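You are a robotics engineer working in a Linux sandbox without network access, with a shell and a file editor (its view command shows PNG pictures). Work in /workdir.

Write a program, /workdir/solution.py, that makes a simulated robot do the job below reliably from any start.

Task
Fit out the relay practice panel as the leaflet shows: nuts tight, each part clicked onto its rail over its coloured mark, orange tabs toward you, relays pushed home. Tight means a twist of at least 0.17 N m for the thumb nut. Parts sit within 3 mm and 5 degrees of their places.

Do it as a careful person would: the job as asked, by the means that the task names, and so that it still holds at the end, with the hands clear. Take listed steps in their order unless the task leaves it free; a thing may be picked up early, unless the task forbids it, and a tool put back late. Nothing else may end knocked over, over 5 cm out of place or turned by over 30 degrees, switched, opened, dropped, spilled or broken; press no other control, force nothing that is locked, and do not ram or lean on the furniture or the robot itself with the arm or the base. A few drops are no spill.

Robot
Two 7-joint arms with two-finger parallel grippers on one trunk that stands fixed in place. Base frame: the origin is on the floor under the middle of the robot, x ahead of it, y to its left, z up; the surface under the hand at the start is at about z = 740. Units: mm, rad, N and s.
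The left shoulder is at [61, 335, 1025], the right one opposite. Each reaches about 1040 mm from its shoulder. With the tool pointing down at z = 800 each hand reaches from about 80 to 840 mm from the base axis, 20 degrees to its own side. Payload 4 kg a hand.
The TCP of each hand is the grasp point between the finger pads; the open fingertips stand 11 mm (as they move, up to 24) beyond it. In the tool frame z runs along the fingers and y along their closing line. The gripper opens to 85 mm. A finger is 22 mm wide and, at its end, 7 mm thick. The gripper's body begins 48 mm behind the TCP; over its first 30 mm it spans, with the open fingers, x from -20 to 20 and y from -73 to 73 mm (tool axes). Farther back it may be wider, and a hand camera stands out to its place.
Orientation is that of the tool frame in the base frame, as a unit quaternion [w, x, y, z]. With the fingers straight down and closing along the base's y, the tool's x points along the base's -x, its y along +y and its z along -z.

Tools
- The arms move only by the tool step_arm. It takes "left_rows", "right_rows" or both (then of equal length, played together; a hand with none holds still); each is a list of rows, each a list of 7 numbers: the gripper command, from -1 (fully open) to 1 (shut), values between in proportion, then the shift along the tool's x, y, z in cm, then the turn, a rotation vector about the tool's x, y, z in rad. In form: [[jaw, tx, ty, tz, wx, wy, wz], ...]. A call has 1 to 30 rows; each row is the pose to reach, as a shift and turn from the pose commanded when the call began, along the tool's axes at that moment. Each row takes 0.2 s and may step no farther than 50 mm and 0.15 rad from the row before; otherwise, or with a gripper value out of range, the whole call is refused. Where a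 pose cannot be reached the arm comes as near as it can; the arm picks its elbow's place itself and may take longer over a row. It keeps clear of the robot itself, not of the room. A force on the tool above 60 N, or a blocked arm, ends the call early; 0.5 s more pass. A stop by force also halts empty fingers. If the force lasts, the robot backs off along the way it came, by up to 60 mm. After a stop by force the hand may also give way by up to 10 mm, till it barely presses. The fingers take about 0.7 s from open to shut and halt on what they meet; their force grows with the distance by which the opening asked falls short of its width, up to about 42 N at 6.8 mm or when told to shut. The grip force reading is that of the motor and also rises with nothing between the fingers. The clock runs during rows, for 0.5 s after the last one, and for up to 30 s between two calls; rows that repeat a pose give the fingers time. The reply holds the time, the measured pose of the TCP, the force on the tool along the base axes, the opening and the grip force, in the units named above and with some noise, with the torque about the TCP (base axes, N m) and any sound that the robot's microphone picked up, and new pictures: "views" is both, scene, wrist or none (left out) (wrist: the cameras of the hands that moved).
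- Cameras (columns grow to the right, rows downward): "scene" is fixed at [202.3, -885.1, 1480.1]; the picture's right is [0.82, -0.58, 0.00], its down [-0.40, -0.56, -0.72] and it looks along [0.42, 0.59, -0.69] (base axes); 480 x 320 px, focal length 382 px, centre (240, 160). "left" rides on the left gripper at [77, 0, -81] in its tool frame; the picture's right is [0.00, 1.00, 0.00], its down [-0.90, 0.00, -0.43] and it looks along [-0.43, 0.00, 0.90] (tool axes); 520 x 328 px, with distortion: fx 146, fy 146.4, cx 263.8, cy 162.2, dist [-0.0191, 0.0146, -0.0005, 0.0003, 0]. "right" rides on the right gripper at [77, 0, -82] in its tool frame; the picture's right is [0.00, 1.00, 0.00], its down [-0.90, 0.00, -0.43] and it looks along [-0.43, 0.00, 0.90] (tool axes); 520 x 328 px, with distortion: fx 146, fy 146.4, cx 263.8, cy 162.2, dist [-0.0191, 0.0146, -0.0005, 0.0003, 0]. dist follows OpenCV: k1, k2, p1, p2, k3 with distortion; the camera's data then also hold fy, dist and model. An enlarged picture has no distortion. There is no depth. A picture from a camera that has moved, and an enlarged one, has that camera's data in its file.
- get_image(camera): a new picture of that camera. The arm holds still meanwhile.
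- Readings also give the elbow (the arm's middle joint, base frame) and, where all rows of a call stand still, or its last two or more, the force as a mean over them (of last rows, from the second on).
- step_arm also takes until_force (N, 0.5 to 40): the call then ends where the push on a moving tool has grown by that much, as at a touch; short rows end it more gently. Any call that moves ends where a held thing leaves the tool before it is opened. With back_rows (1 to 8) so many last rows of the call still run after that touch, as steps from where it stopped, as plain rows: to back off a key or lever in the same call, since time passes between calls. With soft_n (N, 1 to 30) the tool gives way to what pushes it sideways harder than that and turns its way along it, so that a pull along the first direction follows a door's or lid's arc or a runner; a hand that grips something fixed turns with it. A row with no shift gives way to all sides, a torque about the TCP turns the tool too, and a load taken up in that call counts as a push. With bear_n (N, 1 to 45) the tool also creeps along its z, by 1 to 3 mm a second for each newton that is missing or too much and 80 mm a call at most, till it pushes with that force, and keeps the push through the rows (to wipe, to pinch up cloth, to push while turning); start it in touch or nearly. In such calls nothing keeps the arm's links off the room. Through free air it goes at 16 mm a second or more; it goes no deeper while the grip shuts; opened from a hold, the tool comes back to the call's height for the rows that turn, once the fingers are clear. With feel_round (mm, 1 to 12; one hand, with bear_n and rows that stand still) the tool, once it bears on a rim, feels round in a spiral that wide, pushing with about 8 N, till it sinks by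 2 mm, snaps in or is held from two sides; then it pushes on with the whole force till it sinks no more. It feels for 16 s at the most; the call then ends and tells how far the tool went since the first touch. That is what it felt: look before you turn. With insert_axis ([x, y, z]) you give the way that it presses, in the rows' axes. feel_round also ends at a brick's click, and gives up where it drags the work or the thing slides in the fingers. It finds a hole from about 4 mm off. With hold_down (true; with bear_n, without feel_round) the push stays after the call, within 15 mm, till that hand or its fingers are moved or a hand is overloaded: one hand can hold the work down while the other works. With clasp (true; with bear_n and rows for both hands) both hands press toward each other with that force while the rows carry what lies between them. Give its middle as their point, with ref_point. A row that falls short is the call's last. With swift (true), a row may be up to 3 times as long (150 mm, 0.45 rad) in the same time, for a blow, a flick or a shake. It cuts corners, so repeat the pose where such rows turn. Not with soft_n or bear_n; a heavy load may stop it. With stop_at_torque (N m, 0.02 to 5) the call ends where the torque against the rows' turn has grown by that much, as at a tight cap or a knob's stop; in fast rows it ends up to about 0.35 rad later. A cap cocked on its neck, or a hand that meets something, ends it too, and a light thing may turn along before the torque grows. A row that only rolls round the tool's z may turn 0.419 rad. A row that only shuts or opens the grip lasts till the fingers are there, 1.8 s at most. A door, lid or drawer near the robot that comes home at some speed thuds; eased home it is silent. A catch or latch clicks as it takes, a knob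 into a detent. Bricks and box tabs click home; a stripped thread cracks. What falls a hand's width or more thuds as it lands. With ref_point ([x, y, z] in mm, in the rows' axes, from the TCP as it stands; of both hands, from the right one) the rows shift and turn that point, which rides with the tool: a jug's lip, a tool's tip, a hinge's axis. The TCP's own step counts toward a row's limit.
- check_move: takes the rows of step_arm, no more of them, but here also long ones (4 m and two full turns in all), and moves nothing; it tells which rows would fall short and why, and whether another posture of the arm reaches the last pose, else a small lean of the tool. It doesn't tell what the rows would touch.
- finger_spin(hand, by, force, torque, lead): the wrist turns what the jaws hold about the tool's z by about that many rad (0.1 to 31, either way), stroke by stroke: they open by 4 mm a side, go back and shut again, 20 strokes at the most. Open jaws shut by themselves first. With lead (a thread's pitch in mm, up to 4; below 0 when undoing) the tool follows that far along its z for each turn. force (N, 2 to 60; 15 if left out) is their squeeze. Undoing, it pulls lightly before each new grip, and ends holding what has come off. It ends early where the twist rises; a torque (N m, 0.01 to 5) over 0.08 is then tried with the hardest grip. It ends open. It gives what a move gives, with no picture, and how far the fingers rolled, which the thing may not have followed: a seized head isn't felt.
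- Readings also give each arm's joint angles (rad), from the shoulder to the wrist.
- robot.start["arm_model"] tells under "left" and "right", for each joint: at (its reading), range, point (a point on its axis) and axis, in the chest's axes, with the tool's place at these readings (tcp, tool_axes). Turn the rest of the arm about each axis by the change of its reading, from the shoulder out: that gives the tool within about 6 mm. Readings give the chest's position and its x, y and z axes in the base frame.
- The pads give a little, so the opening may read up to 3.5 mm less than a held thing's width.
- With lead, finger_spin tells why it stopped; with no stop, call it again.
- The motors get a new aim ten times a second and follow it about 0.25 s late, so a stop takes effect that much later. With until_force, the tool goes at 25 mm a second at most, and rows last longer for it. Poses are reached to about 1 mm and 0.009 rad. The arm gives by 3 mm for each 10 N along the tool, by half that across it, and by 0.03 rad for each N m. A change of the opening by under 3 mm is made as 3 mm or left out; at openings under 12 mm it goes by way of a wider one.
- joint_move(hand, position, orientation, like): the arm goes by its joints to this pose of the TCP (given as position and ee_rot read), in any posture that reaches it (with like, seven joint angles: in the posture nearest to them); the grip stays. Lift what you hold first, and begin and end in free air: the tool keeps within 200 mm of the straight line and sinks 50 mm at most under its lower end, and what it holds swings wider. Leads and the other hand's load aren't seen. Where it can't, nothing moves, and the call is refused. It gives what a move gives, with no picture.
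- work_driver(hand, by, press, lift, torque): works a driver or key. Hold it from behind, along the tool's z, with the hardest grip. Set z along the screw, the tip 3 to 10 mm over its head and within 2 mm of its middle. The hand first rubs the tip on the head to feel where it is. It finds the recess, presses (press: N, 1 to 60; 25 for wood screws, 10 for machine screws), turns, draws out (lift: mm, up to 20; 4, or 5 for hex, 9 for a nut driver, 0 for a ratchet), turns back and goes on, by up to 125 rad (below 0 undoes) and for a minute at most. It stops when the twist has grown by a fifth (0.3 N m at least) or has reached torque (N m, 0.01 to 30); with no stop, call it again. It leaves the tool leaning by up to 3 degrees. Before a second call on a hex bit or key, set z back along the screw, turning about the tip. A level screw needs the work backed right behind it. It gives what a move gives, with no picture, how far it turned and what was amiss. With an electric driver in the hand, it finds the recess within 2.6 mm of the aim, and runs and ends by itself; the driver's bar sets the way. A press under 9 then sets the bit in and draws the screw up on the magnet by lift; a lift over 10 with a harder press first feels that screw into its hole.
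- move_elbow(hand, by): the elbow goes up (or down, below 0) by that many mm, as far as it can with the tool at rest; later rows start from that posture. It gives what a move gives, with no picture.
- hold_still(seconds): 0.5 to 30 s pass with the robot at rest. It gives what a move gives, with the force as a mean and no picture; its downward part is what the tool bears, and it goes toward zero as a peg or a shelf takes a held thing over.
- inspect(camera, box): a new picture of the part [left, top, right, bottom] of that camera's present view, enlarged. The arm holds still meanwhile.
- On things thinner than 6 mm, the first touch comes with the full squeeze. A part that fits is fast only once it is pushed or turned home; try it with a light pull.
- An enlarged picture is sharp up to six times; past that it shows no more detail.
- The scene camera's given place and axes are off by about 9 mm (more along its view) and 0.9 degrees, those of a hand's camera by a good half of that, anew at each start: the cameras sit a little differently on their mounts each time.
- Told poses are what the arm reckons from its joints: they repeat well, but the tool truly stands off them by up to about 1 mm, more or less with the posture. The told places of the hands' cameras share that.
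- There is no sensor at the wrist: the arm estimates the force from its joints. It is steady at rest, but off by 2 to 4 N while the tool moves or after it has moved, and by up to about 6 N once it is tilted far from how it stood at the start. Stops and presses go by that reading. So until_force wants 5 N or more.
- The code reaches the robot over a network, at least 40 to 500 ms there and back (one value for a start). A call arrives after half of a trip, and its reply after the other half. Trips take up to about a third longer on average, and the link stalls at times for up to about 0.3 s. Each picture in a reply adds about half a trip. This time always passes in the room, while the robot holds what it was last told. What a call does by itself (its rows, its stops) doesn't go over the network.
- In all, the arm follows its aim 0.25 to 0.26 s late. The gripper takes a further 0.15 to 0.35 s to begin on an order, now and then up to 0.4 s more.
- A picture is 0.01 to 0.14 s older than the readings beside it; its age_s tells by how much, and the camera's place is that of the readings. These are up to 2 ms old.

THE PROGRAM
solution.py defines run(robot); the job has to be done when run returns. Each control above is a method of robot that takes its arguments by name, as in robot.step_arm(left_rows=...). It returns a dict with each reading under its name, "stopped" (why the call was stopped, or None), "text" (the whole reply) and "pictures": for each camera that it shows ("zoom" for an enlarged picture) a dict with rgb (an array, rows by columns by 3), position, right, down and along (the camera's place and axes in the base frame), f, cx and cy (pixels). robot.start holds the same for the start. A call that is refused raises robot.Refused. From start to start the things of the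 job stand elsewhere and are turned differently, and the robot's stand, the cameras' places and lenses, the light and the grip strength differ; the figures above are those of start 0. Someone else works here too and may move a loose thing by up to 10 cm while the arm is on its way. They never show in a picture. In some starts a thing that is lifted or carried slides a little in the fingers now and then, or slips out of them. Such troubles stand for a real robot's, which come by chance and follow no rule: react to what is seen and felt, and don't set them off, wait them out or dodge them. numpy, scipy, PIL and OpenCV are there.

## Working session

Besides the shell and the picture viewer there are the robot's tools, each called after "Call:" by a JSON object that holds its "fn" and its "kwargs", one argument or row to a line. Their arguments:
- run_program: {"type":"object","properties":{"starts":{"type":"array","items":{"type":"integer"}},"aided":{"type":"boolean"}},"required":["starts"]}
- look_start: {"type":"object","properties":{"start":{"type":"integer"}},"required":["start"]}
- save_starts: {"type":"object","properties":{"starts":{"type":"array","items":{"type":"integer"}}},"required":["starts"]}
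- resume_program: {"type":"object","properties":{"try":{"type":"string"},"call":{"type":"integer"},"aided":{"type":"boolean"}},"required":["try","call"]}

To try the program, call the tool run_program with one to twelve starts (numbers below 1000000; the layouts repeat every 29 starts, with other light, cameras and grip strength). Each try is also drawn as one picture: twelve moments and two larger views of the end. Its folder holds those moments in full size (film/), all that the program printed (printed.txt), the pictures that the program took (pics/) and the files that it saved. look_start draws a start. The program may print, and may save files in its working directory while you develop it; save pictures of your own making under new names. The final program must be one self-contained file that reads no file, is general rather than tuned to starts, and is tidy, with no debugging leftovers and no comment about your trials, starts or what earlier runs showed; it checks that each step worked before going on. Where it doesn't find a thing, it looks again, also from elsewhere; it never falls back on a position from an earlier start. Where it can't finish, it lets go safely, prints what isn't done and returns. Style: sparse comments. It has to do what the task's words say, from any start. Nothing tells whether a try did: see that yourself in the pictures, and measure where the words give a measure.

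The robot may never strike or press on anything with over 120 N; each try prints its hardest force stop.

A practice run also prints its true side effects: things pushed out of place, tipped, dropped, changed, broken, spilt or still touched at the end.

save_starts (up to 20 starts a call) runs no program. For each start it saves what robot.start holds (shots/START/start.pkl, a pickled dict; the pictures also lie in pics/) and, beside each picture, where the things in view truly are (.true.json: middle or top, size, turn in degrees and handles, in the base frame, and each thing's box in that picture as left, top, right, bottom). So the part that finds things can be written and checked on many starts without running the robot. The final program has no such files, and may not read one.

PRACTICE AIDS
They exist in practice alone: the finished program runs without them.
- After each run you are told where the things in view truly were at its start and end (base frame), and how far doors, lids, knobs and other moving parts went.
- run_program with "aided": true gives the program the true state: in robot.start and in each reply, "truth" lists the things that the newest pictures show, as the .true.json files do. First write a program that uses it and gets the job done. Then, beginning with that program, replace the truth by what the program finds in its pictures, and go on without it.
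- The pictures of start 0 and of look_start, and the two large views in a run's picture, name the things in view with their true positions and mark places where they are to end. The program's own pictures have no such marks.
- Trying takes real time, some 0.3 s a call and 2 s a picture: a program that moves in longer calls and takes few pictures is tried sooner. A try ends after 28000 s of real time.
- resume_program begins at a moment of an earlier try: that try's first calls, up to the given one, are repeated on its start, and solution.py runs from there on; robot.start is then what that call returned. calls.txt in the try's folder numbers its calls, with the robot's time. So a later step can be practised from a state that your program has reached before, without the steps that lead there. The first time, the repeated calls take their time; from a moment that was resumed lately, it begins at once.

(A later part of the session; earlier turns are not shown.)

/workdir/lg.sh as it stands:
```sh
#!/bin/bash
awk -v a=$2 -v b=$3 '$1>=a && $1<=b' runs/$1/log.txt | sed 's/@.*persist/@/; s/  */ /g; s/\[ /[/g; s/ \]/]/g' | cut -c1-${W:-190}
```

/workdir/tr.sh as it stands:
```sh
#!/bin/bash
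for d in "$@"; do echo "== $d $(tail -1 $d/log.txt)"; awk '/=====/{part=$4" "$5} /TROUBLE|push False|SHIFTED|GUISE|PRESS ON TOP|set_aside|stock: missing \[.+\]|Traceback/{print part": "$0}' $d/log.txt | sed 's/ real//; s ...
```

Call:
{"fn": "run_program", "kwargs": {
  "starts": [56,57,66,67,78,30,31,41,43,45]
}}

```text
start 56: the program ran to its end; ended at 2512 s after 1278 calls; force stops 0; side effects: none; picture: runs/028_start56/film.png
truly, at the start (base frame, mm): perforated plate middle [516.0, -56.0, 760.0], turned -26.0 degrees; mounting rail middle [522.0, 149.0, 760.0], turned -4.0 degrees; mounting rail middle [527.0, 219.0, 760.0], turned -4.0 degrees; thumb nut middle [713.0, 207.0, 749.0], turned 65.0 degrees; thumb nut middle [365.0, 165.0, 749.0], turned -71.0 degrees; thumb nut middle [709.0, 355.0, 749.0], turned -132.0 degrees; thumb nut middle [408.0, 362.0, 749.0], turned -144.0 degrees; wide black relay base middle [728.0, -437.0, 754.0], turned -22.0 degrees; narrow black relay base middle [431.0, -247.0, 751.0], turned -70.0 degrees; grey relay base middle [405.0, -439.0, 754.0], turned -92.0 degrees; blue relay base middle [553.0, -576.0, 751.0], turned 150.0 degrees; circuit breaker middle [567.0, 287.0, 778.0], turned -87.0 degrees; earth bar middle [807.0, 163.0, 748.0], turned 43.0 degrees; grey terminal block middle [459.0, -352.0, 746.0], turned 80.0 degrees; blue terminal block middle [643.0, -398.0, 746.0], turned 26.0 degrees; red terminal block middle [651.0, -534.0, 746.0], turned 32.0 degrees
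truly, at the end (base frame, mm): perforated plate middle [526.0, -54.0, 760.0], turned -88.0 degrees; mounting rail middle [573.0, -53.0, 767.0], turned -88.0 degrees; mounting rail middle [480.0, -56.0, 767.0], turned 92.0 degrees; thumb nut middle [475.0, 52.0, 773.0], turned -50.0 degrees; thumb nut middle [577.0, -160.0, 773.0], turned 51.0 degrees; thumb nut middle [569.0, 55.0, 773.0], turned 93.0 degrees; thumb nut middle [483.0, -164.0, 773.0], turned 120.0 degrees; wide black relay base middle [477.0, -77.0, 777.0], turned -88.0 degrees; narrow black relay base middle [474.0, 12.0, 777.0], turned -88.0 degrees; grey relay base middle [479.0, -124.0, 777.0], turned -88.0 degrees; blue relay base middle [475.0, -31.0, 777.0], turned -88.0 degrees; circuit breaker middle [570.0, 18.0, 801.0], turned -88.0 degrees; earth bar middle [576.0, -118.0, 782.0], turned 91.0 degrees; grey terminal block middle [573.0, -46.0, 786.0], turned 92.0 degrees; blue terminal block middle [574.0, -72.0, 786.0], turned 92.0 degrees; red terminal block middle [572.0, -33.0, 786.0], turned 92.0 degrees
The panel is fitted out.

start 57: the program ran to its end; ended at 2255 s after 1117 calls; force stops 0; side effects: none; picture: runs/028_start57/film.png
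truly, at the start (base frame, mm): perforated plate middle [561.0, -34.0, 760.0], turned -92.0 degrees; mounting rail middle [544.0, 154.0, 760.0], turned -1.0 degrees; mounting rail middle [545.0, 224.0, 760.0], turned -1.0 degrees; thumb nut middle [462.0, 299.0, 749.0], turned -21.0 degrees; thumb nut middle [380.0, 97.0, 749.0], turned 36.0 degrees; thumb nut middle [529.0, 290.0, 749.0], turned -103.0 degrees; thumb nut middle [369.0, 400.0, 749.0], turned 27.0 degrees; wide black relay base middle [398.0, -373.0, 754.0], turned 77.0 degrees; narrow black relay base middle [382.0, -102.0, 751.0], turned 160.0 degrees; grey relay base middle [706.0, -513.0, 754.0], turned 56.0 degrees; blue relay base middle [408.0, -270.0, 751.0], turned -99.0 degrees; circuit breaker middle [615.0, 284.0, 778.0], turned -98.0 degrees; earth bar middle [367.0, 201.0, 748.0], turned 147.0 degrees; grey terminal block middle [707.0, -402.0, 746.0], turned 17.0 degrees; blue terminal block middle [603.0, -265.0, 746.0], turned 166.0 degrees; red terminal block middle [415.0, -498.0, 746.0], turned -54.0 degrees
truly, at the end (base frame, mm): perforated plate middle [560.0, -32.0, 760.0], turned -93.0 degrees; mounting rail middle [607.0, -35.0, 767.0], turned 87.0 degrees; mounting rail middle [514.0, -30.0, 767.0], turned 87.0 degrees; thumb nut middle [519.0, 78.0, 773.0], turned -116.0 degrees; thumb nut middle [602.0, -142.0, 773.0], turned 135.0 degrees; thumb nut middle [508.0, -138.0, 773.0], turned 116.0 degrees; thumb nut middle [613.0, 73.0, 773.0], turned 132.0 degrees; wide black relay base middle [509.0, -50.0, 777.0], turned -93.0 degrees; narrow black relay base middle [514.0, 38.0, 777.0], turned -93.0 degrees; grey relay base middle [507.0, -97.0, 777.0], turned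 -93.0 degrees; blue relay base middle [512.0, -5.0, 777.0], turned -94.0 degrees; circuit breaker middle [611.0, 35.0, 801.0], turned -93.0 degrees; earth bar middle [604.0, -101.0, 782.0], turned -93.0 degrees; grey terminal block middle [607.0, -41.0, 786.0], turned 87.0 degrees; blue terminal block middle [606.0, -54.0, 786.0], turned -93.0 degrees; red terminal block middle [608.0, -15.0, 786.0], turned 87.0 degrees
The panel is fitted out.

start 66: the program ran to its end; ended at 2849 s after 1163 calls; force stops 0; side effects: none; picture: runs/028_start66/film.png
truly, at the start (base frame, mm): perforated plate middle [447.0, -76.0, 760.0], turned -178.0 degrees; mounting rail middle [471.0, 114.0, 760.0], turned 21.0 degrees; mounting rail middle [445.0, 179.0, 760.0], turned 21.0 degrees; thumb nut middle [420.0, 375.0, 749.0], turned 78.0 degrees; thumb nut middle [468.0, 372.0, 749.0], turned 171.0 degrees; thumb nut middle [294.0, 186.0, 749.0], turned 59.0 degrees; thumb nut middle [484.0, 438.0, 749.0], turned -97.0 degrees; wide black relay base middle [339.0, -506.0, 754.0], turned 86.0 degrees; narrow black relay base middle [593.0, -478.0, 751.0], turned -4.0 degrees; grey relay base middle [352.0, -237.0, 754.0], turned -116.0 degrees; blue relay base middle [415.0, -376.0, 751.0], turned 158.0 degrees; circuit breaker middle [449.0, 276.0, 778.0], turned -91.0 degrees; earth bar middle [671.0, 203.0, 748.0], turned 113.0 degrees; grey terminal block middle [625.0, -146.0, 746.0], turned 99.0 degrees; blue terminal block middle [331.0, -348.0, 746.0], turned -51.0 degrees; red terminal block middle [661.0, -539.0, 746.0], turned -176.0 degrees
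truly, at the end (base frame, mm): perforated plate middle [485.0, -76.0, 760.0], turned -93.0 degrees; mounting rail middle [438.0, -74.0, 767.0], turned 87.0 degrees; mounting rail middle [532.0, -79.0, 767.0], turned -93.0 degrees; thumb nut middle [526.0, -186.0, 773.0], turned 168.0 degrees; thumb nut middle [432.0, -182.0, 773.0], turned -28.0 degrees; thumb nut middle [538.0, 29.0, 773.0], turned 131.0 degrees; thumb nut middle [444.0, 34.0, 773.0], turned -29.0 degrees; wide black relay base middle [434.0, -95.0, 777.0], turned -93.0 degrees; narrow black relay base middle [439.0, -6.0, 777.0], turned -93.0 degrees; grey relay base middle [431.0, -141.0, 777.0], turned -93.0 degrees; blue relay base middle [436.0, -49.0, 777.0], turned -93.0 degrees; circuit breaker middle [536.0, -9.0, 801.0], turned -93.0 degrees; earth bar middle [528.0, -145.0, 782.0], turned 87.0 degrees; grey terminal block middle [532.0, -72.0, 786.0], turned 87.0 degrees; blue terminal block middle [531.0, -98.0, 786.0], turned 87.0 degrees; red terminal block middle [533.0, -59.0, 786.0], turned 87.0 degrees
The panel is fitted out.

start 67: the program ran to its end; ended at 2703 s after 1360 calls; force stops 0; side effects: none; picture: runs/028_start67/film.png
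truly, at the start (base frame, mm): perforated plate middle [430.0, 74.0, 760.0], turned -169.0 degrees; mounting rail middle [417.0, 250.0, 760.0], turned -2.0 degrees; mounting rail middle [420.0, 320.0, 760.0], turned -2.0 degrees; thumb nut middle [590.0, 530.0, 749.0], turned -153.0 degrees; thumb nut middle [361.0, 478.0, 749.0], turned -18.0 degrees; thumb nut middle [246.0, 137.0, 749.0], turned -119.0 degrees; thumb nut middle [398.0, 409.0, 749.0], turned -50.0 degrees; wide black relay base middle [312.0, -248.0, 754.0], turned 171.0 degrees; narrow black relay base middle [349.0, -130.0, 751.0], turned 65.0 degrees; grey relay base middle [425.0, -457.0, 754.0], turned -179.0 degrees; blue relay base middle [251.0, -253.0, 751.0], turned 14.0 degrees; circuit breaker middle [483.0, 391.0, 778.0], turned -95.0 degrees; earth bar middle [583.0, 260.0, 748.0], turned 172.0 degrees; grey terminal block middle [703.0, -314.0, 746.0], turned -128.0 degrees; blue terminal block middle [257.0, -137.0, 746.0], turned 65.0 degrees; red terminal block middle [590.0, -214.0, 746.0], turned -52.0 degrees
truly, at the end (base frame, mm): perforated plate middle [415.0, 66.0, 760.0], turned -92.0 degrees; mounting rail middle [463.0, 64.0, 767.0], turned -92.0 degrees; mounting rail middle [368.0, 68.0, 767.0], turned -92.0 degrees; thumb nut middle [467.0, 172.0, 773.0], turned -155.0 degrees; thumb nut middle [373.0, 176.0, 773.0], turned -57.0 degrees; thumb nut middle [364.0, -40.0, 773.0], turned -160.0 degrees; thumb nut middle [458.0, -44.0, 773.0], turned -115.0 degrees; wide black relay base middle [365.0, 47.0, 777.0], turned -92.0 degrees; narrow black relay base middle [368.0, 136.0, 777.0], turned -92.0 degrees; grey relay base middle [363.0, 0.0, 777.0],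 turned -92.0 degrees; blue relay base middle [366.0, 93.0, 777.0], turned -93.0 degrees; circuit breaker middle [465.0, 134.0, 801.0], turned -93.0 degrees; earth bar middle [460.0, -2.0, 782.0], turned 87.0 degrees; grey terminal block middle [463.0, 71.0, 786.0], turned 88.0 degrees; blue terminal block middle [462.0, 45.0, 786.0], turned 88.0 degrees; red terminal block middle [463.0, 84.0, 786.0], turned 88.0 degrees
The panel is fitted out.

start 78: the program ran to its end; ended at 2486 s after 1260 calls; force stops 0; side effects: none; picture: runs/028_start78/film.png
truly, at the start (base frame, mm): perforated plate middle [669.0, -40.0, 760.0], turned 89.0 degrees; mounting rail middle [623.0, 143.0, 760.0], turned -3.0 degrees; mounting rail middle [627.0, 213.0, 760.0], turned -3.0 degrees; thumb nut middle [502.0, 376.0, 749.0], turned 22.0 degrees; thumb nut middle [818.0, 307.0, 749.0], turned 42.0 degrees; thumb nut middle [678.0, 408.0, 749.0], turned 96.0 degrees; thumb nut middle [477.0, 279.0, 749.0], turned 83.0 degrees; wide black relay base middle [660.0, -571.0, 754.0], turned -123.0 degrees; narrow black relay base middle [495.0, 1.0, 751.0], turned -144.0 degrees; grey relay base middle [508.0, -309.0, 754.0], turned 78.0 degrees; blue relay base middle [769.0, -550.0, 751.0], turned -17.0 degrees; circuit breaker middle [717.0, 300.0, 778.0], turned -115.0 degrees; earth bar middle [582.0, 321.0, 748.0], turned 161.0 degrees; grey terminal block middle [500.0, -415.0, 746.0], turned -166.0 degrees; blue terminal block middle [738.0, -303.0, 746.0], turned -173.0 degrees; red terminal block middle [821.0, -400.0, 746.0], turned 133.0 degrees
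truly, at the end (base frame, mm): perforated plate middle [655.0, -47.0, 760.0], turned -92.0 degrees; mounting rail middle [608.0, -45.0, 767.0], turned -92.0 degrees; mounting rail middle [702.0, -48.0, 767.0], turned -92.0 degrees; thumb nut middle [704.0, 60.0, 773.0], turned -19.0 degrees; thumb nut middle [605.0, -154.0, 773.0], turned -130.0 degrees; thumb nut middle [610.0, 62.0, 773.0], turned -3.0 degrees; thumb nut middle [699.0, -156.0, 773.0], turned 78.0 degrees; wide black relay base middle [604.0, -66.0, 777.0], turned -92.0 degrees; narrow black relay base middle [606.0, 22.0, 777.0], turned -92.0 degrees; grey relay base middle [603.0, -113.0, 777.0], turned -92.0 degrees; blue relay base middle [605.0, -21.0, 777.0], turned -91.0 degrees; circuit breaker middle [703.0, 22.0, 801.0], turned -91.0 degrees; earth bar middle [700.0, -114.0, 782.0], turned 88.0 degrees; grey terminal block middle [702.0, -42.0, 786.0], turned 88.0 degrees; blue terminal block middle [701.0, -68.0, 786.0], turned 89.0 degrees; red terminal block middle [702.0, -29.0, 786.0], turned 89.0 degrees
The panel is fitted out.

start 30: the program ran to its end; ended at 2255 s after 1115 calls; force stops 0; side effects: none; picture: runs/028_start30/film.png
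truly, at the start (base frame, mm): perforated plate middle [574.0, -39.0, 760.0], turned -89.0 degrees; mounting rail middle [603.0, 152.0, 760.0], turned -7.0 degrees; mounting rail middle [611.0, 222.0, 760.0], turned -7.0 degrees; thumb nut middle [434.0, 205.0, 749.0], turned -16.0 degrees; thumb nut middle [404.0, 334.0, 749.0], turned 103.0 degrees; thumb nut middle [482.0, 299.0, 749.0], turned -114.0 degrees; thumb nut middle [578.0, 472.0, 749.0], turned 159.0 degrees; wide black relay base middle [665.0, -552.0, 754.0], turned 128.0 degrees; narrow black relay base middle [500.0, -241.0, 751.0], turned 42.0 degrees; grey relay base middle [848.0, -448.0, 754.0], turned -160.0 degrees; blue relay base middle [446.0, -544.0, 751.0], turned 4.0 degrees; circuit breaker middle [713.0, 323.0, 778.0], turned -67.0 degrees; earth bar middle [587.0, 333.0, 748.0], turned -151.0 degrees; grey terminal block middle [672.0, -218.0, 746.0], turned 61.0 degrees; blue terminal block middle [407.0, -108.0, 746.0], turned 15.0 degrees; red terminal block middle [492.0, -406.0, 746.0], turned -77.0 degrees
truly, at the end (base frame, mm): perforated plate middle [573.0, -38.0, 760.0], turned -90.0 degrees; mounting rail middle [620.0, -38.0, 767.0], turned -90.0 degrees; mounting rail middle [527.0, -39.0, 767.0], turned -90.0 degrees; thumb nut middle [620.0, -146.0, 773.0], turned 36.0 degrees; thumb nut middle [527.0, 70.0, 773.0], turned 21.0 degrees; thumb nut middle [526.0, -146.0, 773.0], turned -145.0 degrees; thumb nut middle [621.0, 70.0, 773.0], turned 124.0 degrees; wide black relay base middle [523.0, -59.0, 777.0], turned -90.0 degrees; narrow black relay base middle [524.0, 30.0, 777.0], turned -90.0 degrees; grey relay base middle [523.0, -106.0, 777.0], turned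 -90.0 degrees; blue relay base middle [524.0, -13.0, 777.0], turned -90.0 degrees; circuit breaker middle [621.0, 32.0, 801.0], turned -90.0 degrees; earth bar middle [620.0, -104.0, 782.0], turned 90.0 degrees; grey terminal block middle [621.0, -32.0, 786.0], turned -91.0 degrees; blue terminal block middle [620.0, -58.0, 786.0], turned 89.0 degrees; red terminal block middle [621.0, -19.0, 786.0], turned -90.0 degrees
The panel is fitted out.

start 31: the program ran to its end; ended at 2740 s after 1189 calls; force stops 0; side effects: none; picture: runs/028_start31/film.png
truly, at the start (base frame, mm): perforated plate middle [572.0, 91.0, 760.0], turned 83.0 degrees; mounting rail middle [525.0, 290.0, 760.0], turned 0.0 degrees; mounting rail middle [525.0, 360.0, 760.0], turned 0.0 degrees; thumb nut middle [406.0, 204.0, 749.0], turned -56.0 degrees; thumb nut middle [448.0, 590.0, 749.0], turned 161.0 degrees; thumb nut middle [502.0, 472.0, 749.0], turned -159.0 degrees; thumb nut middle [610.0, 489.0, 749.0], turned -69.0 degrees; wide black relay base middle [398.0, -367.0, 754.0], turned -97.0 degrees; narrow black relay base middle [400.0, 75.0, 751.0], turned -131.0 degrees; grey relay base middle [480.0, -252.0, 754.0], turned -2.0 degrees; blue relay base middle [427.0, -143.0, 751.0], turned -21.0 degrees; circuit breaker middle [672.0, 424.0, 778.0], turned -118.0 degrees; earth bar middle [419.0, 517.0, 748.0], turned -87.0 degrees; grey terminal block middle [625.0, -232.0, 746.0], turned -16.0 degrees; blue terminal block middle [703.0, -265.0, 746.0], turned -31.0 degrees; red terminal block middle [811.0, -172.0, 746.0], turned -169.0 degrees
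truly, at the end (base frame, mm): perforated plate middle [583.0, 87.0, 760.0], turned -88.0 degrees; mounting rail middle [630.0, 88.0, 767.0], turned 92.0 degrees; mounting rail middle [536.0, 86.0, 767.0], turned 92.0 degrees; thumb nut middle [539.0, -23.0, 773.0], turned 95.0 degrees; thumb nut middle [627.0, 196.0, 773.0], turned -11.0 degrees; thumb nut middle [633.0, -20.0, 773.0], turned -67.0 degrees; thumb nut middle [533.0, 193.0, 773.0], turned 67.0 degrees; wide black relay base middle [534.0, 64.0, 777.0], turned -89.0 degrees; narrow black relay base middle [531.0, 153.0, 777.0], turned -89.0 degrees; grey relay base middle [535.0, 17.0, 777.0], turned -88.0 degrees; blue relay base middle [533.0, 110.0, 777.0], turned -88.0 degrees; circuit breaker middle [628.0, 158.0, 801.0], turned -89.0 degrees; earth bar middle [632.0, 22.0, 782.0], turned -89.0 degrees; grey terminal block middle [630.0, 94.0, 786.0], turned 92.0 degrees; blue terminal block middle [631.0, 68.0, 786.0], turned 92.0 degrees; red terminal block middle [630.0, 107.0, 786.0], turned 91.0 degrees
The panel is fitted out.

start 41: the program ran to its end; ended at 2451 s after 1130 calls; force stops 0; side effects: none; picture: runs/028_start41/film.png
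truly, at the start (base frame, mm): perforated plate middle [485.0, 32.0, 760.0], turned -91.0 degrees; mounting rail middle [532.0, 253.0, 760.0], turned 10.0 degrees; mounting rail middle [520.0, 322.0, 760.0], turned 10.0 degrees; thumb nut middle [427.0, 491.0, 749.0], turned -150.0 degrees; thumb nut middle [388.0, 400.0, 749.0], turned 1.0 degrees; thumb nut middle [461.0, 443.0, 749.0], turned -161.0 degrees; thumb nut middle [358.0, 200.0, 749.0], turned 96.0 degrees; wide black relay base middle [388.0, -333.0, 754.0], turned 105.0 degrees; narrow black relay base middle [424.0, -165.0, 751.0], turned -179.0 degrees; grey relay base middle [592.0, -434.0, 754.0], turned 0.0 degrees; blue relay base middle [710.0, -167.0, 751.0], turned 59.0 degrees; circuit breaker middle [556.0, 431.0, 778.0], turned -64.0 degrees; earth bar middle [313.0, 436.0, 748.0], turned -38.0 degrees; grey terminal block middle [328.0, -175.0, 746.0], turned -23.0 degrees; blue terminal block middle [633.0, -36.0, 746.0], turned 12.0 degrees; red terminal block middle [479.0, -417.0, 746.0], turned 166.0 degrees
truly, at the end (base frame, mm): perforated plate middle [488.0, 33.0, 760.0], turned -91.0 degrees; mounting rail middle [535.0, 32.0, 767.0], turned 89.0 degrees; mounting rail middle [441.0, 34.0, 767.0], turned -91.0 degrees; thumb nut middle [536.0, 140.0, 773.0], turned 134.0 degrees; thumb nut middle [439.0, -74.0, 773.0], turned 139.0 degrees; thumb nut middle [442.0, 142.0, 773.0], turned -43.0 degrees; thumb nut middle [533.0, -76.0, 773.0], turned 79.0 degrees; wide black relay base middle [437.0, 13.0, 777.0], turned -91.0 degrees; narrow black relay base middle [439.0, 102.0, 777.0], turned -91.0 degrees; grey relay base middle [436.0, -34.0, 777.0], turned -91.0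 degrees; blue relay base middle [438.0, 59.0, 777.0], turned -91.0 degrees; circuit breaker middle [536.0, 102.0, 801.0], turned -91.0 degrees; earth bar middle [533.0, -34.0, 782.0], turned -91.0 degrees; grey terminal block middle [534.0, 26.0, 786.0], turned 89.0 degrees; blue terminal block middle [534.0, 13.0, 786.0], turned 89.0 degrees; red terminal block middle [535.0, 52.0, 786.0], turned 89.0 degrees
The panel is fitted out.

start 43: the program ran to its end; ended at 2506 s after 1115 calls; force stops 0; side effects: none; picture: runs/028_start43/film.png
truly, at the start (base frame, mm): perforated plate middle [471.0, -6.0, 760.0], turned -68.0 degrees; mounting rail middle [468.0, 212.0, 760.0], turned 0.0 degrees; mounting rail middle [468.0, 282.0, 760.0], turned 0.0 degrees; thumb nut middle [326.0, 405.0, 749.0], turned 101.0 degrees; thumb nut middle [531.0, 461.0, 749.0], turned 51.0 degrees; thumb nut middle [320.0, 204.0, 749.0], turned 174.0 degrees; thumb nut middle [377.0, 437.0, 749.0], turned -158.0 degrees; wide black relay base middle [360.0, -312.0, 754.0], turned -106.0 degrees; narrow black relay base middle [377.0, -480.0, 751.0], turned -174.0 degrees; grey relay base middle [296.0, -416.0, 754.0], turned 0.0 degrees; blue relay base middle [415.0, -219.0, 751.0], turned 13.0 degrees; circuit breaker middle [487.0, 361.0, 778.0], turned -101.0 degrees; earth bar middle [699.0, 300.0, 748.0], turned -137.0 degrees; grey terminal block middle [552.0, -340.0, 746.0], turned -173.0 degrees; blue terminal block middle [558.0, -412.0, 746.0], turned 83.0 degrees; red terminal block middle [648.0, -473.0, 746.0], turned 76.0 degrees
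truly, at the end (base frame, mm): perforated plate middle [383.0, 33.0, 760.0], turned -93.0 degrees; mounting rail middle [429.0, 31.0, 767.0], turned -93.0 degrees; mounting rail middle [336.0, 35.0, 767.0], turned -93.0 degrees; thumb nut middle [342.0, 143.0, 773.0], turned 10.0 degrees; thumb nut middle [436.0, 138.0, 773.0], turned -35.0 degrees; thumb nut middle [424.0, -78.0, 773.0], turned -136.0 degrees; thumb nut middle [330.0, -72.0, 773.0], turned -76.0 degrees; wide black relay base middle [332.0, 15.0, 777.0], turned -93.0 degrees; narrow black relay base middle [337.0, 104.0, 777.0], turned -93.0 degrees; grey relay base middle [329.0, -32.0, 777.0], turned -93.0 degrees; blue relay base middle [334.0, 61.0, 777.0], turned -93.0 degrees; circuit breaker middle [434.0, 100.0, 801.0], turned -93.0 degrees; earth bar middle [426.0, -36.0, 782.0], turned 86.0 degrees; grey terminal block middle [429.0, 24.0, 786.0], turned 87.0 degrees; blue terminal block middle [429.0, 11.0, 786.0], turned -93.0 degrees; red terminal block middle [431.0, 49.0, 786.0], turned 87.0 degrees
The panel is fitted out.

start 45: the program ran to its end; ended at 2402 s after 1192 calls; force stops 0; side effects: none; picture: runs/028_start45/film.png
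truly, at the start (base frame, mm): perforated plate middle [580.0, 51.0, 760.0], turned -99.0 degrees; mounting rail middle [575.0, 240.0, 760.0], turned 0.0 degrees; mounting rail middle [575.0, 310.0, 760.0], turned 0.0 degrees; thumb nut middle [676.0, 543.0, 749.0], turned 43.0 degrees; thumb nut middle [609.0, 391.0, 749.0], turned 90.0 degrees; thumb nut middle [727.0, 317.0, 749.0], turned 110.0 degrees; thumb nut middle [515.0, 389.0, 749.0], turned 24.0 degrees; wide black relay base middle [450.0, -324.0, 754.0], turned 121.0 degrees; narrow black relay base middle [737.0, -276.0, 751.0], turned 121.0 degrees; grey relay base middle [539.0, -451.0, 754.0], turned -156.0 degrees; blue relay base middle [404.0, -58.0, 751.0], turned 43.0 degrees; circuit breaker middle [727.0, 388.0, 778.0], turned -109.0 degrees; earth bar middle [412.0, 187.0, 748.0], turned -93.0 degrees; grey terminal block middle [671.0, -451.0, 746.0], turned -175.0 degrees; blue terminal block middle [668.0, -364.0, 746.0], turned 35.0 degrees; red terminal block middle [466.0, -193.0, 746.0], turned -20.0 degrees
truly, at the end (base frame, mm): perforated plate middle [573.0, 55.0, 760.0], turned -92.0 degrees; mounting rail middle [526.0, 56.0, 767.0], turned -92.0 degrees; mounting rail middle [621.0, 53.0, 767.0], turned 88.0 degrees; thumb nut middle [624.0, 161.0, 773.0], turned -19.0 degrees; thumb nut middle [530.0, 165.0, 773.0], turned -176.0 degrees; thumb nut middle [522.0, -51.0, 773.0], turned -179.0 degrees; thumb nut middle [616.0, -54.0, 773.0], turned -157.0 degrees; wide black relay base middle [522.0, 36.0, 777.0], turned -92.0 degrees; narrow black relay base middle [526.0, 125.0, 777.0], turned -93.0 degrees; grey relay base middle [521.0, -11.0, 777.0], turned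 -92.0 degrees; blue relay base middle [524.0, 82.0, 777.0], turned -92.0 degrees; circuit breaker middle [623.0, 124.0, 801.0], turned -92.0 degrees; earth bar middle [618.0, -12.0, 782.0], turned -92.0 degrees; grey terminal block middle [620.0, 60.0, 786.0], turned -92.0 degrees; blue terminal block middle [619.0, 34.0, 786.0], turned 88.0 degrees; red terminal block middle [621.0, 73.0, 786.0], turned 88.0 degrees
The panel is fitted out.
```

```bash
cd /workdir; cp -r src src_v5; W=130 N=16 ./tr.sh runs/028_* | sed 's/the \(left\|right\) arm stopped: stopped in row [0-9]* ([a-z ]*): //; s/; the commanded.*//'; grep -A12 "===== turn" runs/028_start43/log.txt
```

```text
== runs/028_start30 1115  2255 end real 2641 cpu 114 MB 300
clear relay: 984 2043 push False 5.5:4 5.4:9 5.4:16 5.4:22 5.4:28 5.3:34 5.3:-1 side [-5.1 5.2] [ 0.8 -0.1 5.3 0.2 -0.4 0.1]
timer: 1074 2194 GUISE CHANGED [ 1.8 -0.8 1.5 -20. ]
timer: 1074 2194 SHIFTED False
timer: 1077 2202 GUISE CHANGED [ 2.8 -22.5 2.1 -2.6]
timer: 1077 2202 SHIFTED False
== runs/028_start31 1189  2740 end real 3057 cpu 133 MB 301
thumb nut: 404 1195 TROUBLE something has been moved @ advance fetch pick
circuit breaker: 487 1493 TROUBLE the held thing left the tool
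circuit breaker: 513 1542 SHIFTED False
grey block: 638 1753 TROUBLE the held thing left the tool
blue block: 751 1961 TROUBLE the held thing left the tool
== runs/028_start41 1130  2451 end real 2846 cpu 121 MB 297
thumb nut: 340 852 TROUBLE something has been moved @ advance fetch pick
amber relay: 1007 2267 SHIFTED False
amber relay: 1039 2323 push False 6.2:8 5.7:14 5.7:21 5.7:28 5.6:34 5.7:1 side [-4.4 -3.3] [-0.8 0.3 5.7 -0. 0.1 0.2]
amber relay: 1051 2337 push False 4.5:10 4.5:17 4.5:24 4.5:30 4.4:37 4.4:3 side [-6.6 -3.7] [-0.7 -0.1 4.4 0.2 0.2 -0.5]
amber relay: 1063 2351 push False 7.5:9 7.5:16 7.5:22 7.5:29 7.5:36 7.5:1 side [-4.9 -2. ] [-0.1 -0.7 7.5 0.2 0.2 0. ]
== runs/028_start43 1115  2506 end real 2946 cpu 124 MB 299
thumb nut: 221 354 SHIFTED False
thumb nut: 274 614 TROUBLE the plate is not where it was @ tighten measure find_plate
thumb nut: 298 662 TROUBLE something has been moved @ advance fetch pick
earth bar: 540 1562 SHIFTED False
earth bar: 553 1582 SHIFTED False
red block: 599 1654 SHIFTED False
grey block: 694 1826 SHIFTED False
narrow black: 788 1978 SHIFTED False
blue base: 820 2024 SHIFTED False
timer: 1082 2444 SHIFTED False
== runs/028_start45 1192  2402 end real 2708 cpu 125 MB 300
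red block: 576 1467 TROUBLE the held thing left the tool
grey block: 696 1646 SHIFTED False
blue base: 832 1865 TROUBLE something has been moved @ advance fetch pick
clear relay: 1015 2127 SHIFTED False
amber relay: 1064 2203 SHIFTED False
amber relay: 1066 2207 SHIFTED False
timer: 1113 2272 TROUBLE the held thing left the tool
== runs/028_start56 1278  2512 end real 2986 cpu 145 MB 303
thumb nut: 217 282 TROUBLE the held thing left the tool
thumb nut: 455 1137 TROUBLE the fingers did not shut on the part as they should @ advance hand_over take
thumb nut: 470 1161 TROUBLE the fingers did not shut on the part as they should @ advance hand_over take
thumb nut: 485 1186 TROUBLE the fingers did not shut on the part as they should @ advance hand_over take
thumb nut: 500 1210 TROUBLE the fingers did not shut on the part as they should @ advance hand_over take
thumb nut: 515 1242 TROUBLE the fingers did not shut on the part as they should @ advance hand_over take
grey block: 726 1714 SHIFTED False
grey block: 775 1788 SHIFTED False
blue block: 823 1860 SHIFTED False
narrow black: 857 1912 TROUBLE the held thing left the tool
clear relay: 1073 2211 push False 5.4:8 5.4:15 5.4:21 5.4:27 5.3:33 4.4:36 4.1:43 4.0:48 2.8:50 1.0:49 -5.0:42 -5.0:1 side [-1.8 1
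clear relay: 1074 2211 SHIFTED False
clear relay: 1078 2213 SHIFTED False
== runs/028_start57 1117  2255 end real 2653 cpu 118 MB 298
timer: 1056 2160 set_aside
== runs/028_start66 1163  2848 end real 3151 cpu 118 MB 300
grey block: 688 1919 SHIFTED False
== runs/028_start67 1360  2703 end real 3122 cpu 151 MB 298
rail: 213 284 SHIFTED False
rail: 227 298 SHIFTED False
rail: 270 369 SHIFTED False
rail: 284 384 SHIFTED False
rail: 298 403 SHIFTED False
rail: 313 429 set_aside
thumb nut: 580 1352 TROUBLE something has been moved @ advance fetch pick
narrow black: 933 2069 SHIFTED False
narrow black: 952 2101 SHIFTED False
amber relay: 1222 2506 push False 6.9:8 6.8:17 6.8:25 6.5:33 6.6:-1 side [-6. 6.] [-0.7 -0.9 6.6 0.3 -0.3 0.5]
amber relay: 1239 2524 push False 6.6:10 6.6:19 6.4:27 5.7:33 5.5:42 5.3:49 4.5:50 2.5:50 1.7:50 -0.1:50 0.1:1 side [-4.6 4.7] [-1
amber relay: 1242 2526 SHIFTED False
amber relay: 1258 2545 push False 6.8:10 6.8:18 6.8:27 6.7:35 6.8:1 side [-4.8 2.8] [-0.7 0.9 6.8 0.5 0. -0.3]
amber relay: 1269 2556 push False 5.3:9 5.3:18 5.3:26 5.2:34 5.3:0 side [-7.1 4.2] [ 0.2 0.5 5.3 0.4 -0.3 0. ]
timer: 1318 2629 SHIFTED False
== runs/028_start78 1260  2486 end real 2908 cpu 128 MB 301
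thumb nut: 229 307 TROUBLE the held thing left the tool
thumb nut: 318 610 SHIFTED False
thumb nut: 318 610 set_aside
narrow black: 835 1859 SHIFTED False
blue base: 870 1906 SHIFTED False
clear relay: 1048 2162 SHIFTED False
clear relay: 1061 2179 SHIFTED False
clear relay: 1117 2276 push False 5.5:5 5.5:9 5.4:13 5.2:18 5.1:20 4.8:24 4.4:28 4.2:32 4.1:35 4.1:2 4.1:3 side [-1.1 -0.4] [-1.1 
1104  2476 ===== turn
1104  2476 stroke left [-106.   47.] 7 7 [388.4  29.7] -90.00
1106  2485   plate [ 2.8  2.3 -0.1  0.2 -0.3 -0. ]
1115  2506 end real 2946 cpu 124 MB 299
```

View /workdir/runs/028_start43/film.png

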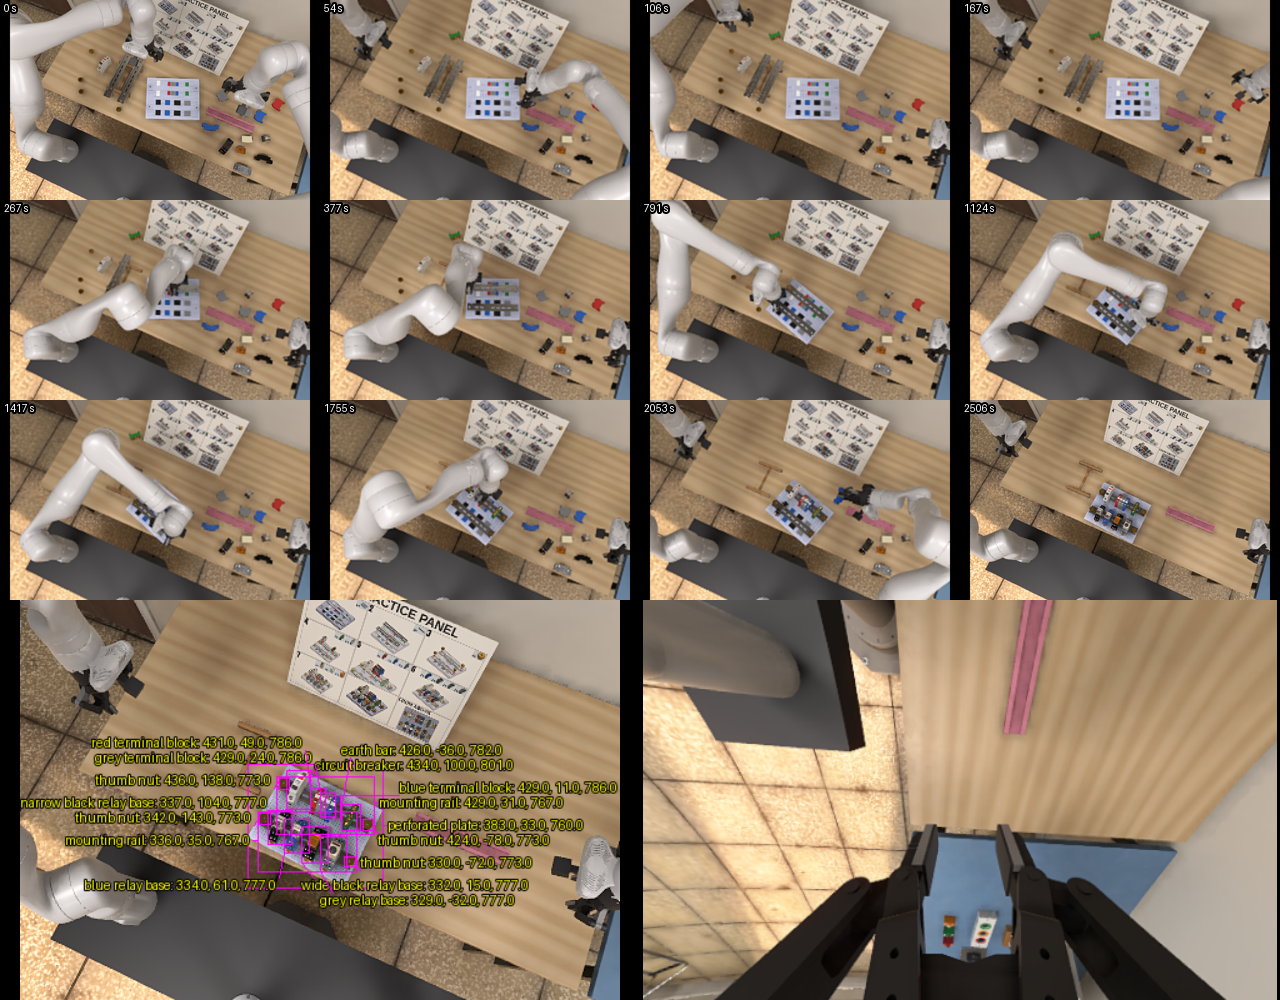

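```bash
cd /workdir && W=165 ./lg.sh 028_start43 230 500 | grep -E "spin|SEATED|plate|=====|TROUBLE"; grep -h -B1 " spin" runs/02[478]_*/log.txt | grep -A1 "rose" | grep " spin" | awk '{print $4}' | sort -n | awk '{a[NR]=$1} END{for(i=1;i<=NR;i+=6) printf "%s ",a[i]; print NR}'; grep -c "plate \[" runs/02[78]_*/log.txt | tr '\n' ' '
```

```text
 235 370 SEATED [-0. -0.2 5.8 0. -0. 0.7] 0.61
 238 372 SEATED [0. -0. 6.3 0. 0. -0.] 0.60
 242 442 spin 17.98 6 33.10 [-1.7 0. -1.5] [-0.21, -0.32, 0.19]
 247 447 SEATED [0. -0. 3.7 -0. 0. 0.] 0.57
 251 512 spin 13.44 5 35.30 [-1.1 0.6 -0.5] [-0.28, -0.2, 0.11]
 257 527 SEATED [-0. 0. 1.4 0. 0. -0.] 0.66
 261 580 > finger_spin the twist at the wrist rose to the torque asked for []
 261 580 spin 6.07 6 34.10 [-1.4 0.8 -0.7] [-0.13, -0.32, 0.07]
 265 584 plate [-3.2 -1.6 0.2 -0.2 -0.1 0.7]
 266 584 SEATED [0. 0. 0.7 -0. 0. -0.] 0.76
 270 609 > finger_spin the twist at the wrist rose to the torque asked for []
 270 609 spin 2.76 3 34.30 [-1.1 0.1 -1.2] [-0.1, -0.33, 0.08]
 274 614 plate None
 274 614 TROUBLE the plate is not where it was @ tighten measure find_plate
 282 627 search_plate [393.4 25. 758.7] -106.66 0.66
 285 631 SEATED [0. 0. 0.7 0. 0. -0.] 0.62
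 289 648 > finger_spin the twist at the wrist rose to the torque asked for []
 289 648 spin 0.19 2 35.30 [0.2 -0.2 1.2] [-0.03, 0.03, -0.08]
 291 651 ===== thumb nut real 743 cpu 62
 298 662 TROUBLE something has been moved @ advance fetch pick
 322 706 plate [0.2 2.3 -2.3 0.3 -0. 0.]
 334 718 SEATED [0. -0.2 5.8 0. -0. 0.5] 0.68
 337 721 SEATED [0. -0. 6.3 0. 0. 0.] 0.70
 341 791 spin 17.98 6 35.30 [-0.9 -0.4 -1.3] [-0.02, -0.38, 0.08]
 346 796 SEATED [0. -0. 3.4 0. -0. -0.] 0.59
 350 873 spin 16.06 6 35.30 [-1.9 0.6 -0.2] [-0.13, -0.3, -0.03]
 356 888 SEATED [-0. -0. 0.9 0. -0. 0.] 0.64
 360 911 > finger_spin the twist at the wrist rose to the torque asked for []
 360 911 spin 3.44 3 34.80 [0.1 0.6 -1.8] [-0.19, -0.08, 0.11]
 364 916 plate [1.7 -2.2 0.1 -0.1 -0.2 0.3]
 365 916 SEATED [-0. 0. 0.8 -0. 0. -0.] 0.60
 369 933 > finger_spin the twist at the wrist rose to the torque asked for []
 369 933 spin 0.35 2 36.50 [-1.2 -0.2 0.2] [-0.04, -0.21, 0.11]
 371 937 ===== thumb nut real 1070 cpu 72
 397 970 SEATED [0.2 -0.2 5.8 0. -0. -0.7] 0.54
 400 973 SEATED [-0. 0. 6.4 0. -0. 0.] 0.60
 404 1039 spin 15.01 6 34.10 [-0.2 -0.7 -1.1] [-0.01, -0.1, 0.17]
 410 1053 SEATED [0. -0. 4.2 -0. 0. 0.] 0.60
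 414 1124 spin 17.98 6 34.80 [-1.1 -0.3 -1.2] [-0.18, -0.3, 0.19]
 419 1129 SEATED [0. -0. 1.2 -0. -0. 0.] 0.54
 423 1196 > finger_spin the twist at the wrist rose to the torque asked for []
 423 1196 spin 4.71 8 33.10 [-1.9 -0.4 -0.8] [0.07, -0.36, 0.2]
 428 1201 SEATED [0. -0. 0.4 -0. 0. 0.] 0.82
 432 1217 > finger_spin the twist at the wrist rose to the torque asked for []
 432 1217 spin 0.02 2 34.80 [-1.6 0.7 -0.9] [-0.12, -0.26, 0.17]
 434 1220 ===== thumb nut real 1378 cpu 75
 461 1265 SEATED [-0. -0.3 5.8 0. -0. -0.1] 0.52
 464 1268 SEATED [-0. 0. 6.4 0. 0. -0.] 0.53
 468 1335 spin 15.36 6 35.50 [-2.2 0.5 -1.4] [-0.38, -0.46, 0.09]
 473 1340 SEATED [-0. 0. 4. -0. 0. -0.] 0.54
 477 1417 spin 15.88 6 35.30 [-1.4 -0.8 -0.5] [-0.18, -0.34, 0.17]
 482 1422 SEATED [-0. 0. 1.6 -0. 0. -0.] 0.58
 486 1475 > finger_spin the twist at the wrist rose to the torque asked for []
 486 1475 spin 6.67 5 35.30 [-1.4 -0.8 -1.4] [0.0, -0.29, 0.28]
 490 1480 plate [-2.3 -3.8 0.3 -0.1 0. 2.1]
 491 1480 SEATED [0. -0. 0.5 0. -0. -0.] 0.64
 495 1498 > finger_spin the twist at the wrist rose to the torque asked for []
 495 1498 spin 0.02 2 34.10 [-1.3 0. -0.7] [-0.22, -0.29, 0.12]
 497 1501 ===== circuit breaker real 1718 cpu 78
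0.00 0.02 0.02 0.02 0.02 0.04 0.04 0.04 0.04 0.04 0.04 0.14 0.19 0.19 0.19 0.19 0.21 0.21 0.52 0.96 2.62 2.72 3.30 3.54 3.68 3.88 4.22 4.43 4.68 5.13 5.55 5.62 5.85 6.04 6.21 6.34 6.51 7.37 7.82 233
runs/027_start40/log.txt:2 runs/027_start42/log.txt:2 runs/027_start44/log.txt:2 runs/027_start48/log.txt:1 runs/027_start50/log.txt:8 runs/027_start51/log.txt:1 runs/027_start52/log.txt:1 runs/027_start53/log.txt:1 runs/027_start54/log.txt:2 runs/027_start55/log.txt:3 runs/028_start30/log.txt:1 runs/028_start31/log.txt:3 runs/028_start41/log.txt:1 runs/028_start43/log.txt:14 runs/028_start45/log.txt:2 runs/028_start56/log.txt:3 runs/028_start57/log.txt:1 runs/028_start66/log.txt:6 runs/028_start67/log.txt:3 runs/028_start78/log.txt:4 
```

```bash
cd /workdir && W=210 ./lg.sh 028_start56 1045 1110; echo; W=210 ./lg.sh 028_start78 1095 1150
```

```text
1047 2175 held [-0.3 -0. 0. -0. -0. -0.] 0.60
1048 2175 seat left y[0 1 0] z[0. -0. -1.] w26
1054 2189 held [-0.2 0. 0. -0. -0. 0.] 0.58
1058 2193 held [1.2 -0. -0. 0. -0. -0.] 0.64
1061 2197 touch [0.2 -0. 5.5 -0. -0. 0.] F [-0.9 -0.6 1.4]
1073 2211 push False 5.4:8 5.4:15 5.4:21 5.4:27 5.3:33 4.4:36 4.1:43 4.0:48 2.8:50 1.0:49 -5.0:42 -5.0:1 side [-1.8 1.4] [3.7 -0.4 -5. -0.5 -1.7 -0.2]
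1074 2211 held [-0.3 -0. -9.9 -0. 3.3 0.] 0.82
1074 2211 SHIFTED False
1078 2213 held [-0.3 -0. -9.8 -0. 3.2 0.] 0.78
1078 2213 SHIFTED False
1079 2216 seat left y[0 1 0] z[0.1 -0. -1.] w26
1082 2217 held [0. 0. 0. -0. -0. 0.] 0.74
1086 2221 held [-0. -0. -0. -0. -0. 0.] 0.75
1089 2225 touch [1.1 -0.1 4.3 -0.3 -0.1 0.] F [-1.3 0.1 -0.5]
1096 2233 > step_arm None ['heard: snap']
1097 2234 push True 4.3:5 4.2:11 3.5:17 2.9:21 2.3:26 1.8:33 -0.6:36 -0.6:-1 side [-4.4 5.4] [1.7 0.1 -0.6 -0.3 -0.6 0.]
1101 2237 SEATED [-0.4 -0.2 0. -0. 0. 0.] 0.76
1101 2237 ===== clear relay real 2599 cpu 131
1103 2240 pick clear relay [610.9 -304. 750.3] right y[0 1 0] z[-1. 0. 0.] w26 cost 3.00 room 21.81

1099 2256 held [0.3 0. -0. 0. 0. -0.] 0.77
1103 2260 held [0. -0. -0. 0. 0. -0.] 0.76
1106 2263 touch [0. -0.4 5.6 -0.3 -0.1 0.1] F [-0.1 -0.9 0.2]
1116 2275 > step_arm stopped in row 3 (left hand): the arm was blocked; the commanded pose is now the measured one []
1117 2276 push False 5.5:5 5.5:9 5.4:13 5.2:18 5.1:20 4.8:24 4.4:28 4.2:32 4.1:35 4.1:2 4.1:3 side [-1.1 -0.4] [-1.1 -3.7 4.1 -1.1 1.7 0.2]
1120 2278 held [-0.1 -0.3 0. 0. -0. -0.] 0.71
1123 2281 touch [-0.2 0.6 3.2 0.1 -0.3 -0.1] F [1.6 -1.6 -0.2]
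1129 2288 > step_arm None ['heard: snap']
1130 2290 push True 3.2:4 2.8:8 2.1:11 1.4:15 0.9:18 -1.8:20 -1.8:1 side [-4. 1.3] [-1.2 0.2 -1.8 -0.5 1.2 -0.3]
1134 2293 SEATED [-0.7 0.4 0. 0. 0. 0.1] 0.78
1134 2293 ===== amber relay real 2611 cpu 119
1136 2295 pick amber relay [570.9 -518. 750.6] right y[0 1 0] z[-1. 0. 0.] w27 cost 5.56 room 30.00
1145 2310 take [-0.2 0.1 0.4 0.1 0.1 0.1] gap 28.10 F [1.4 1. 1.6]
1148 2314 held [0.1 0.1 0. 0. -0. -0.] 0.82
1148 2314 hand_over [573. -276.2 844.2] y[-1 0 0] z[0. -0.2 -1.] w21 5.56
1150 2316 held [-0.1 -0.2 0. -0. -0. 0.] 0.80
```

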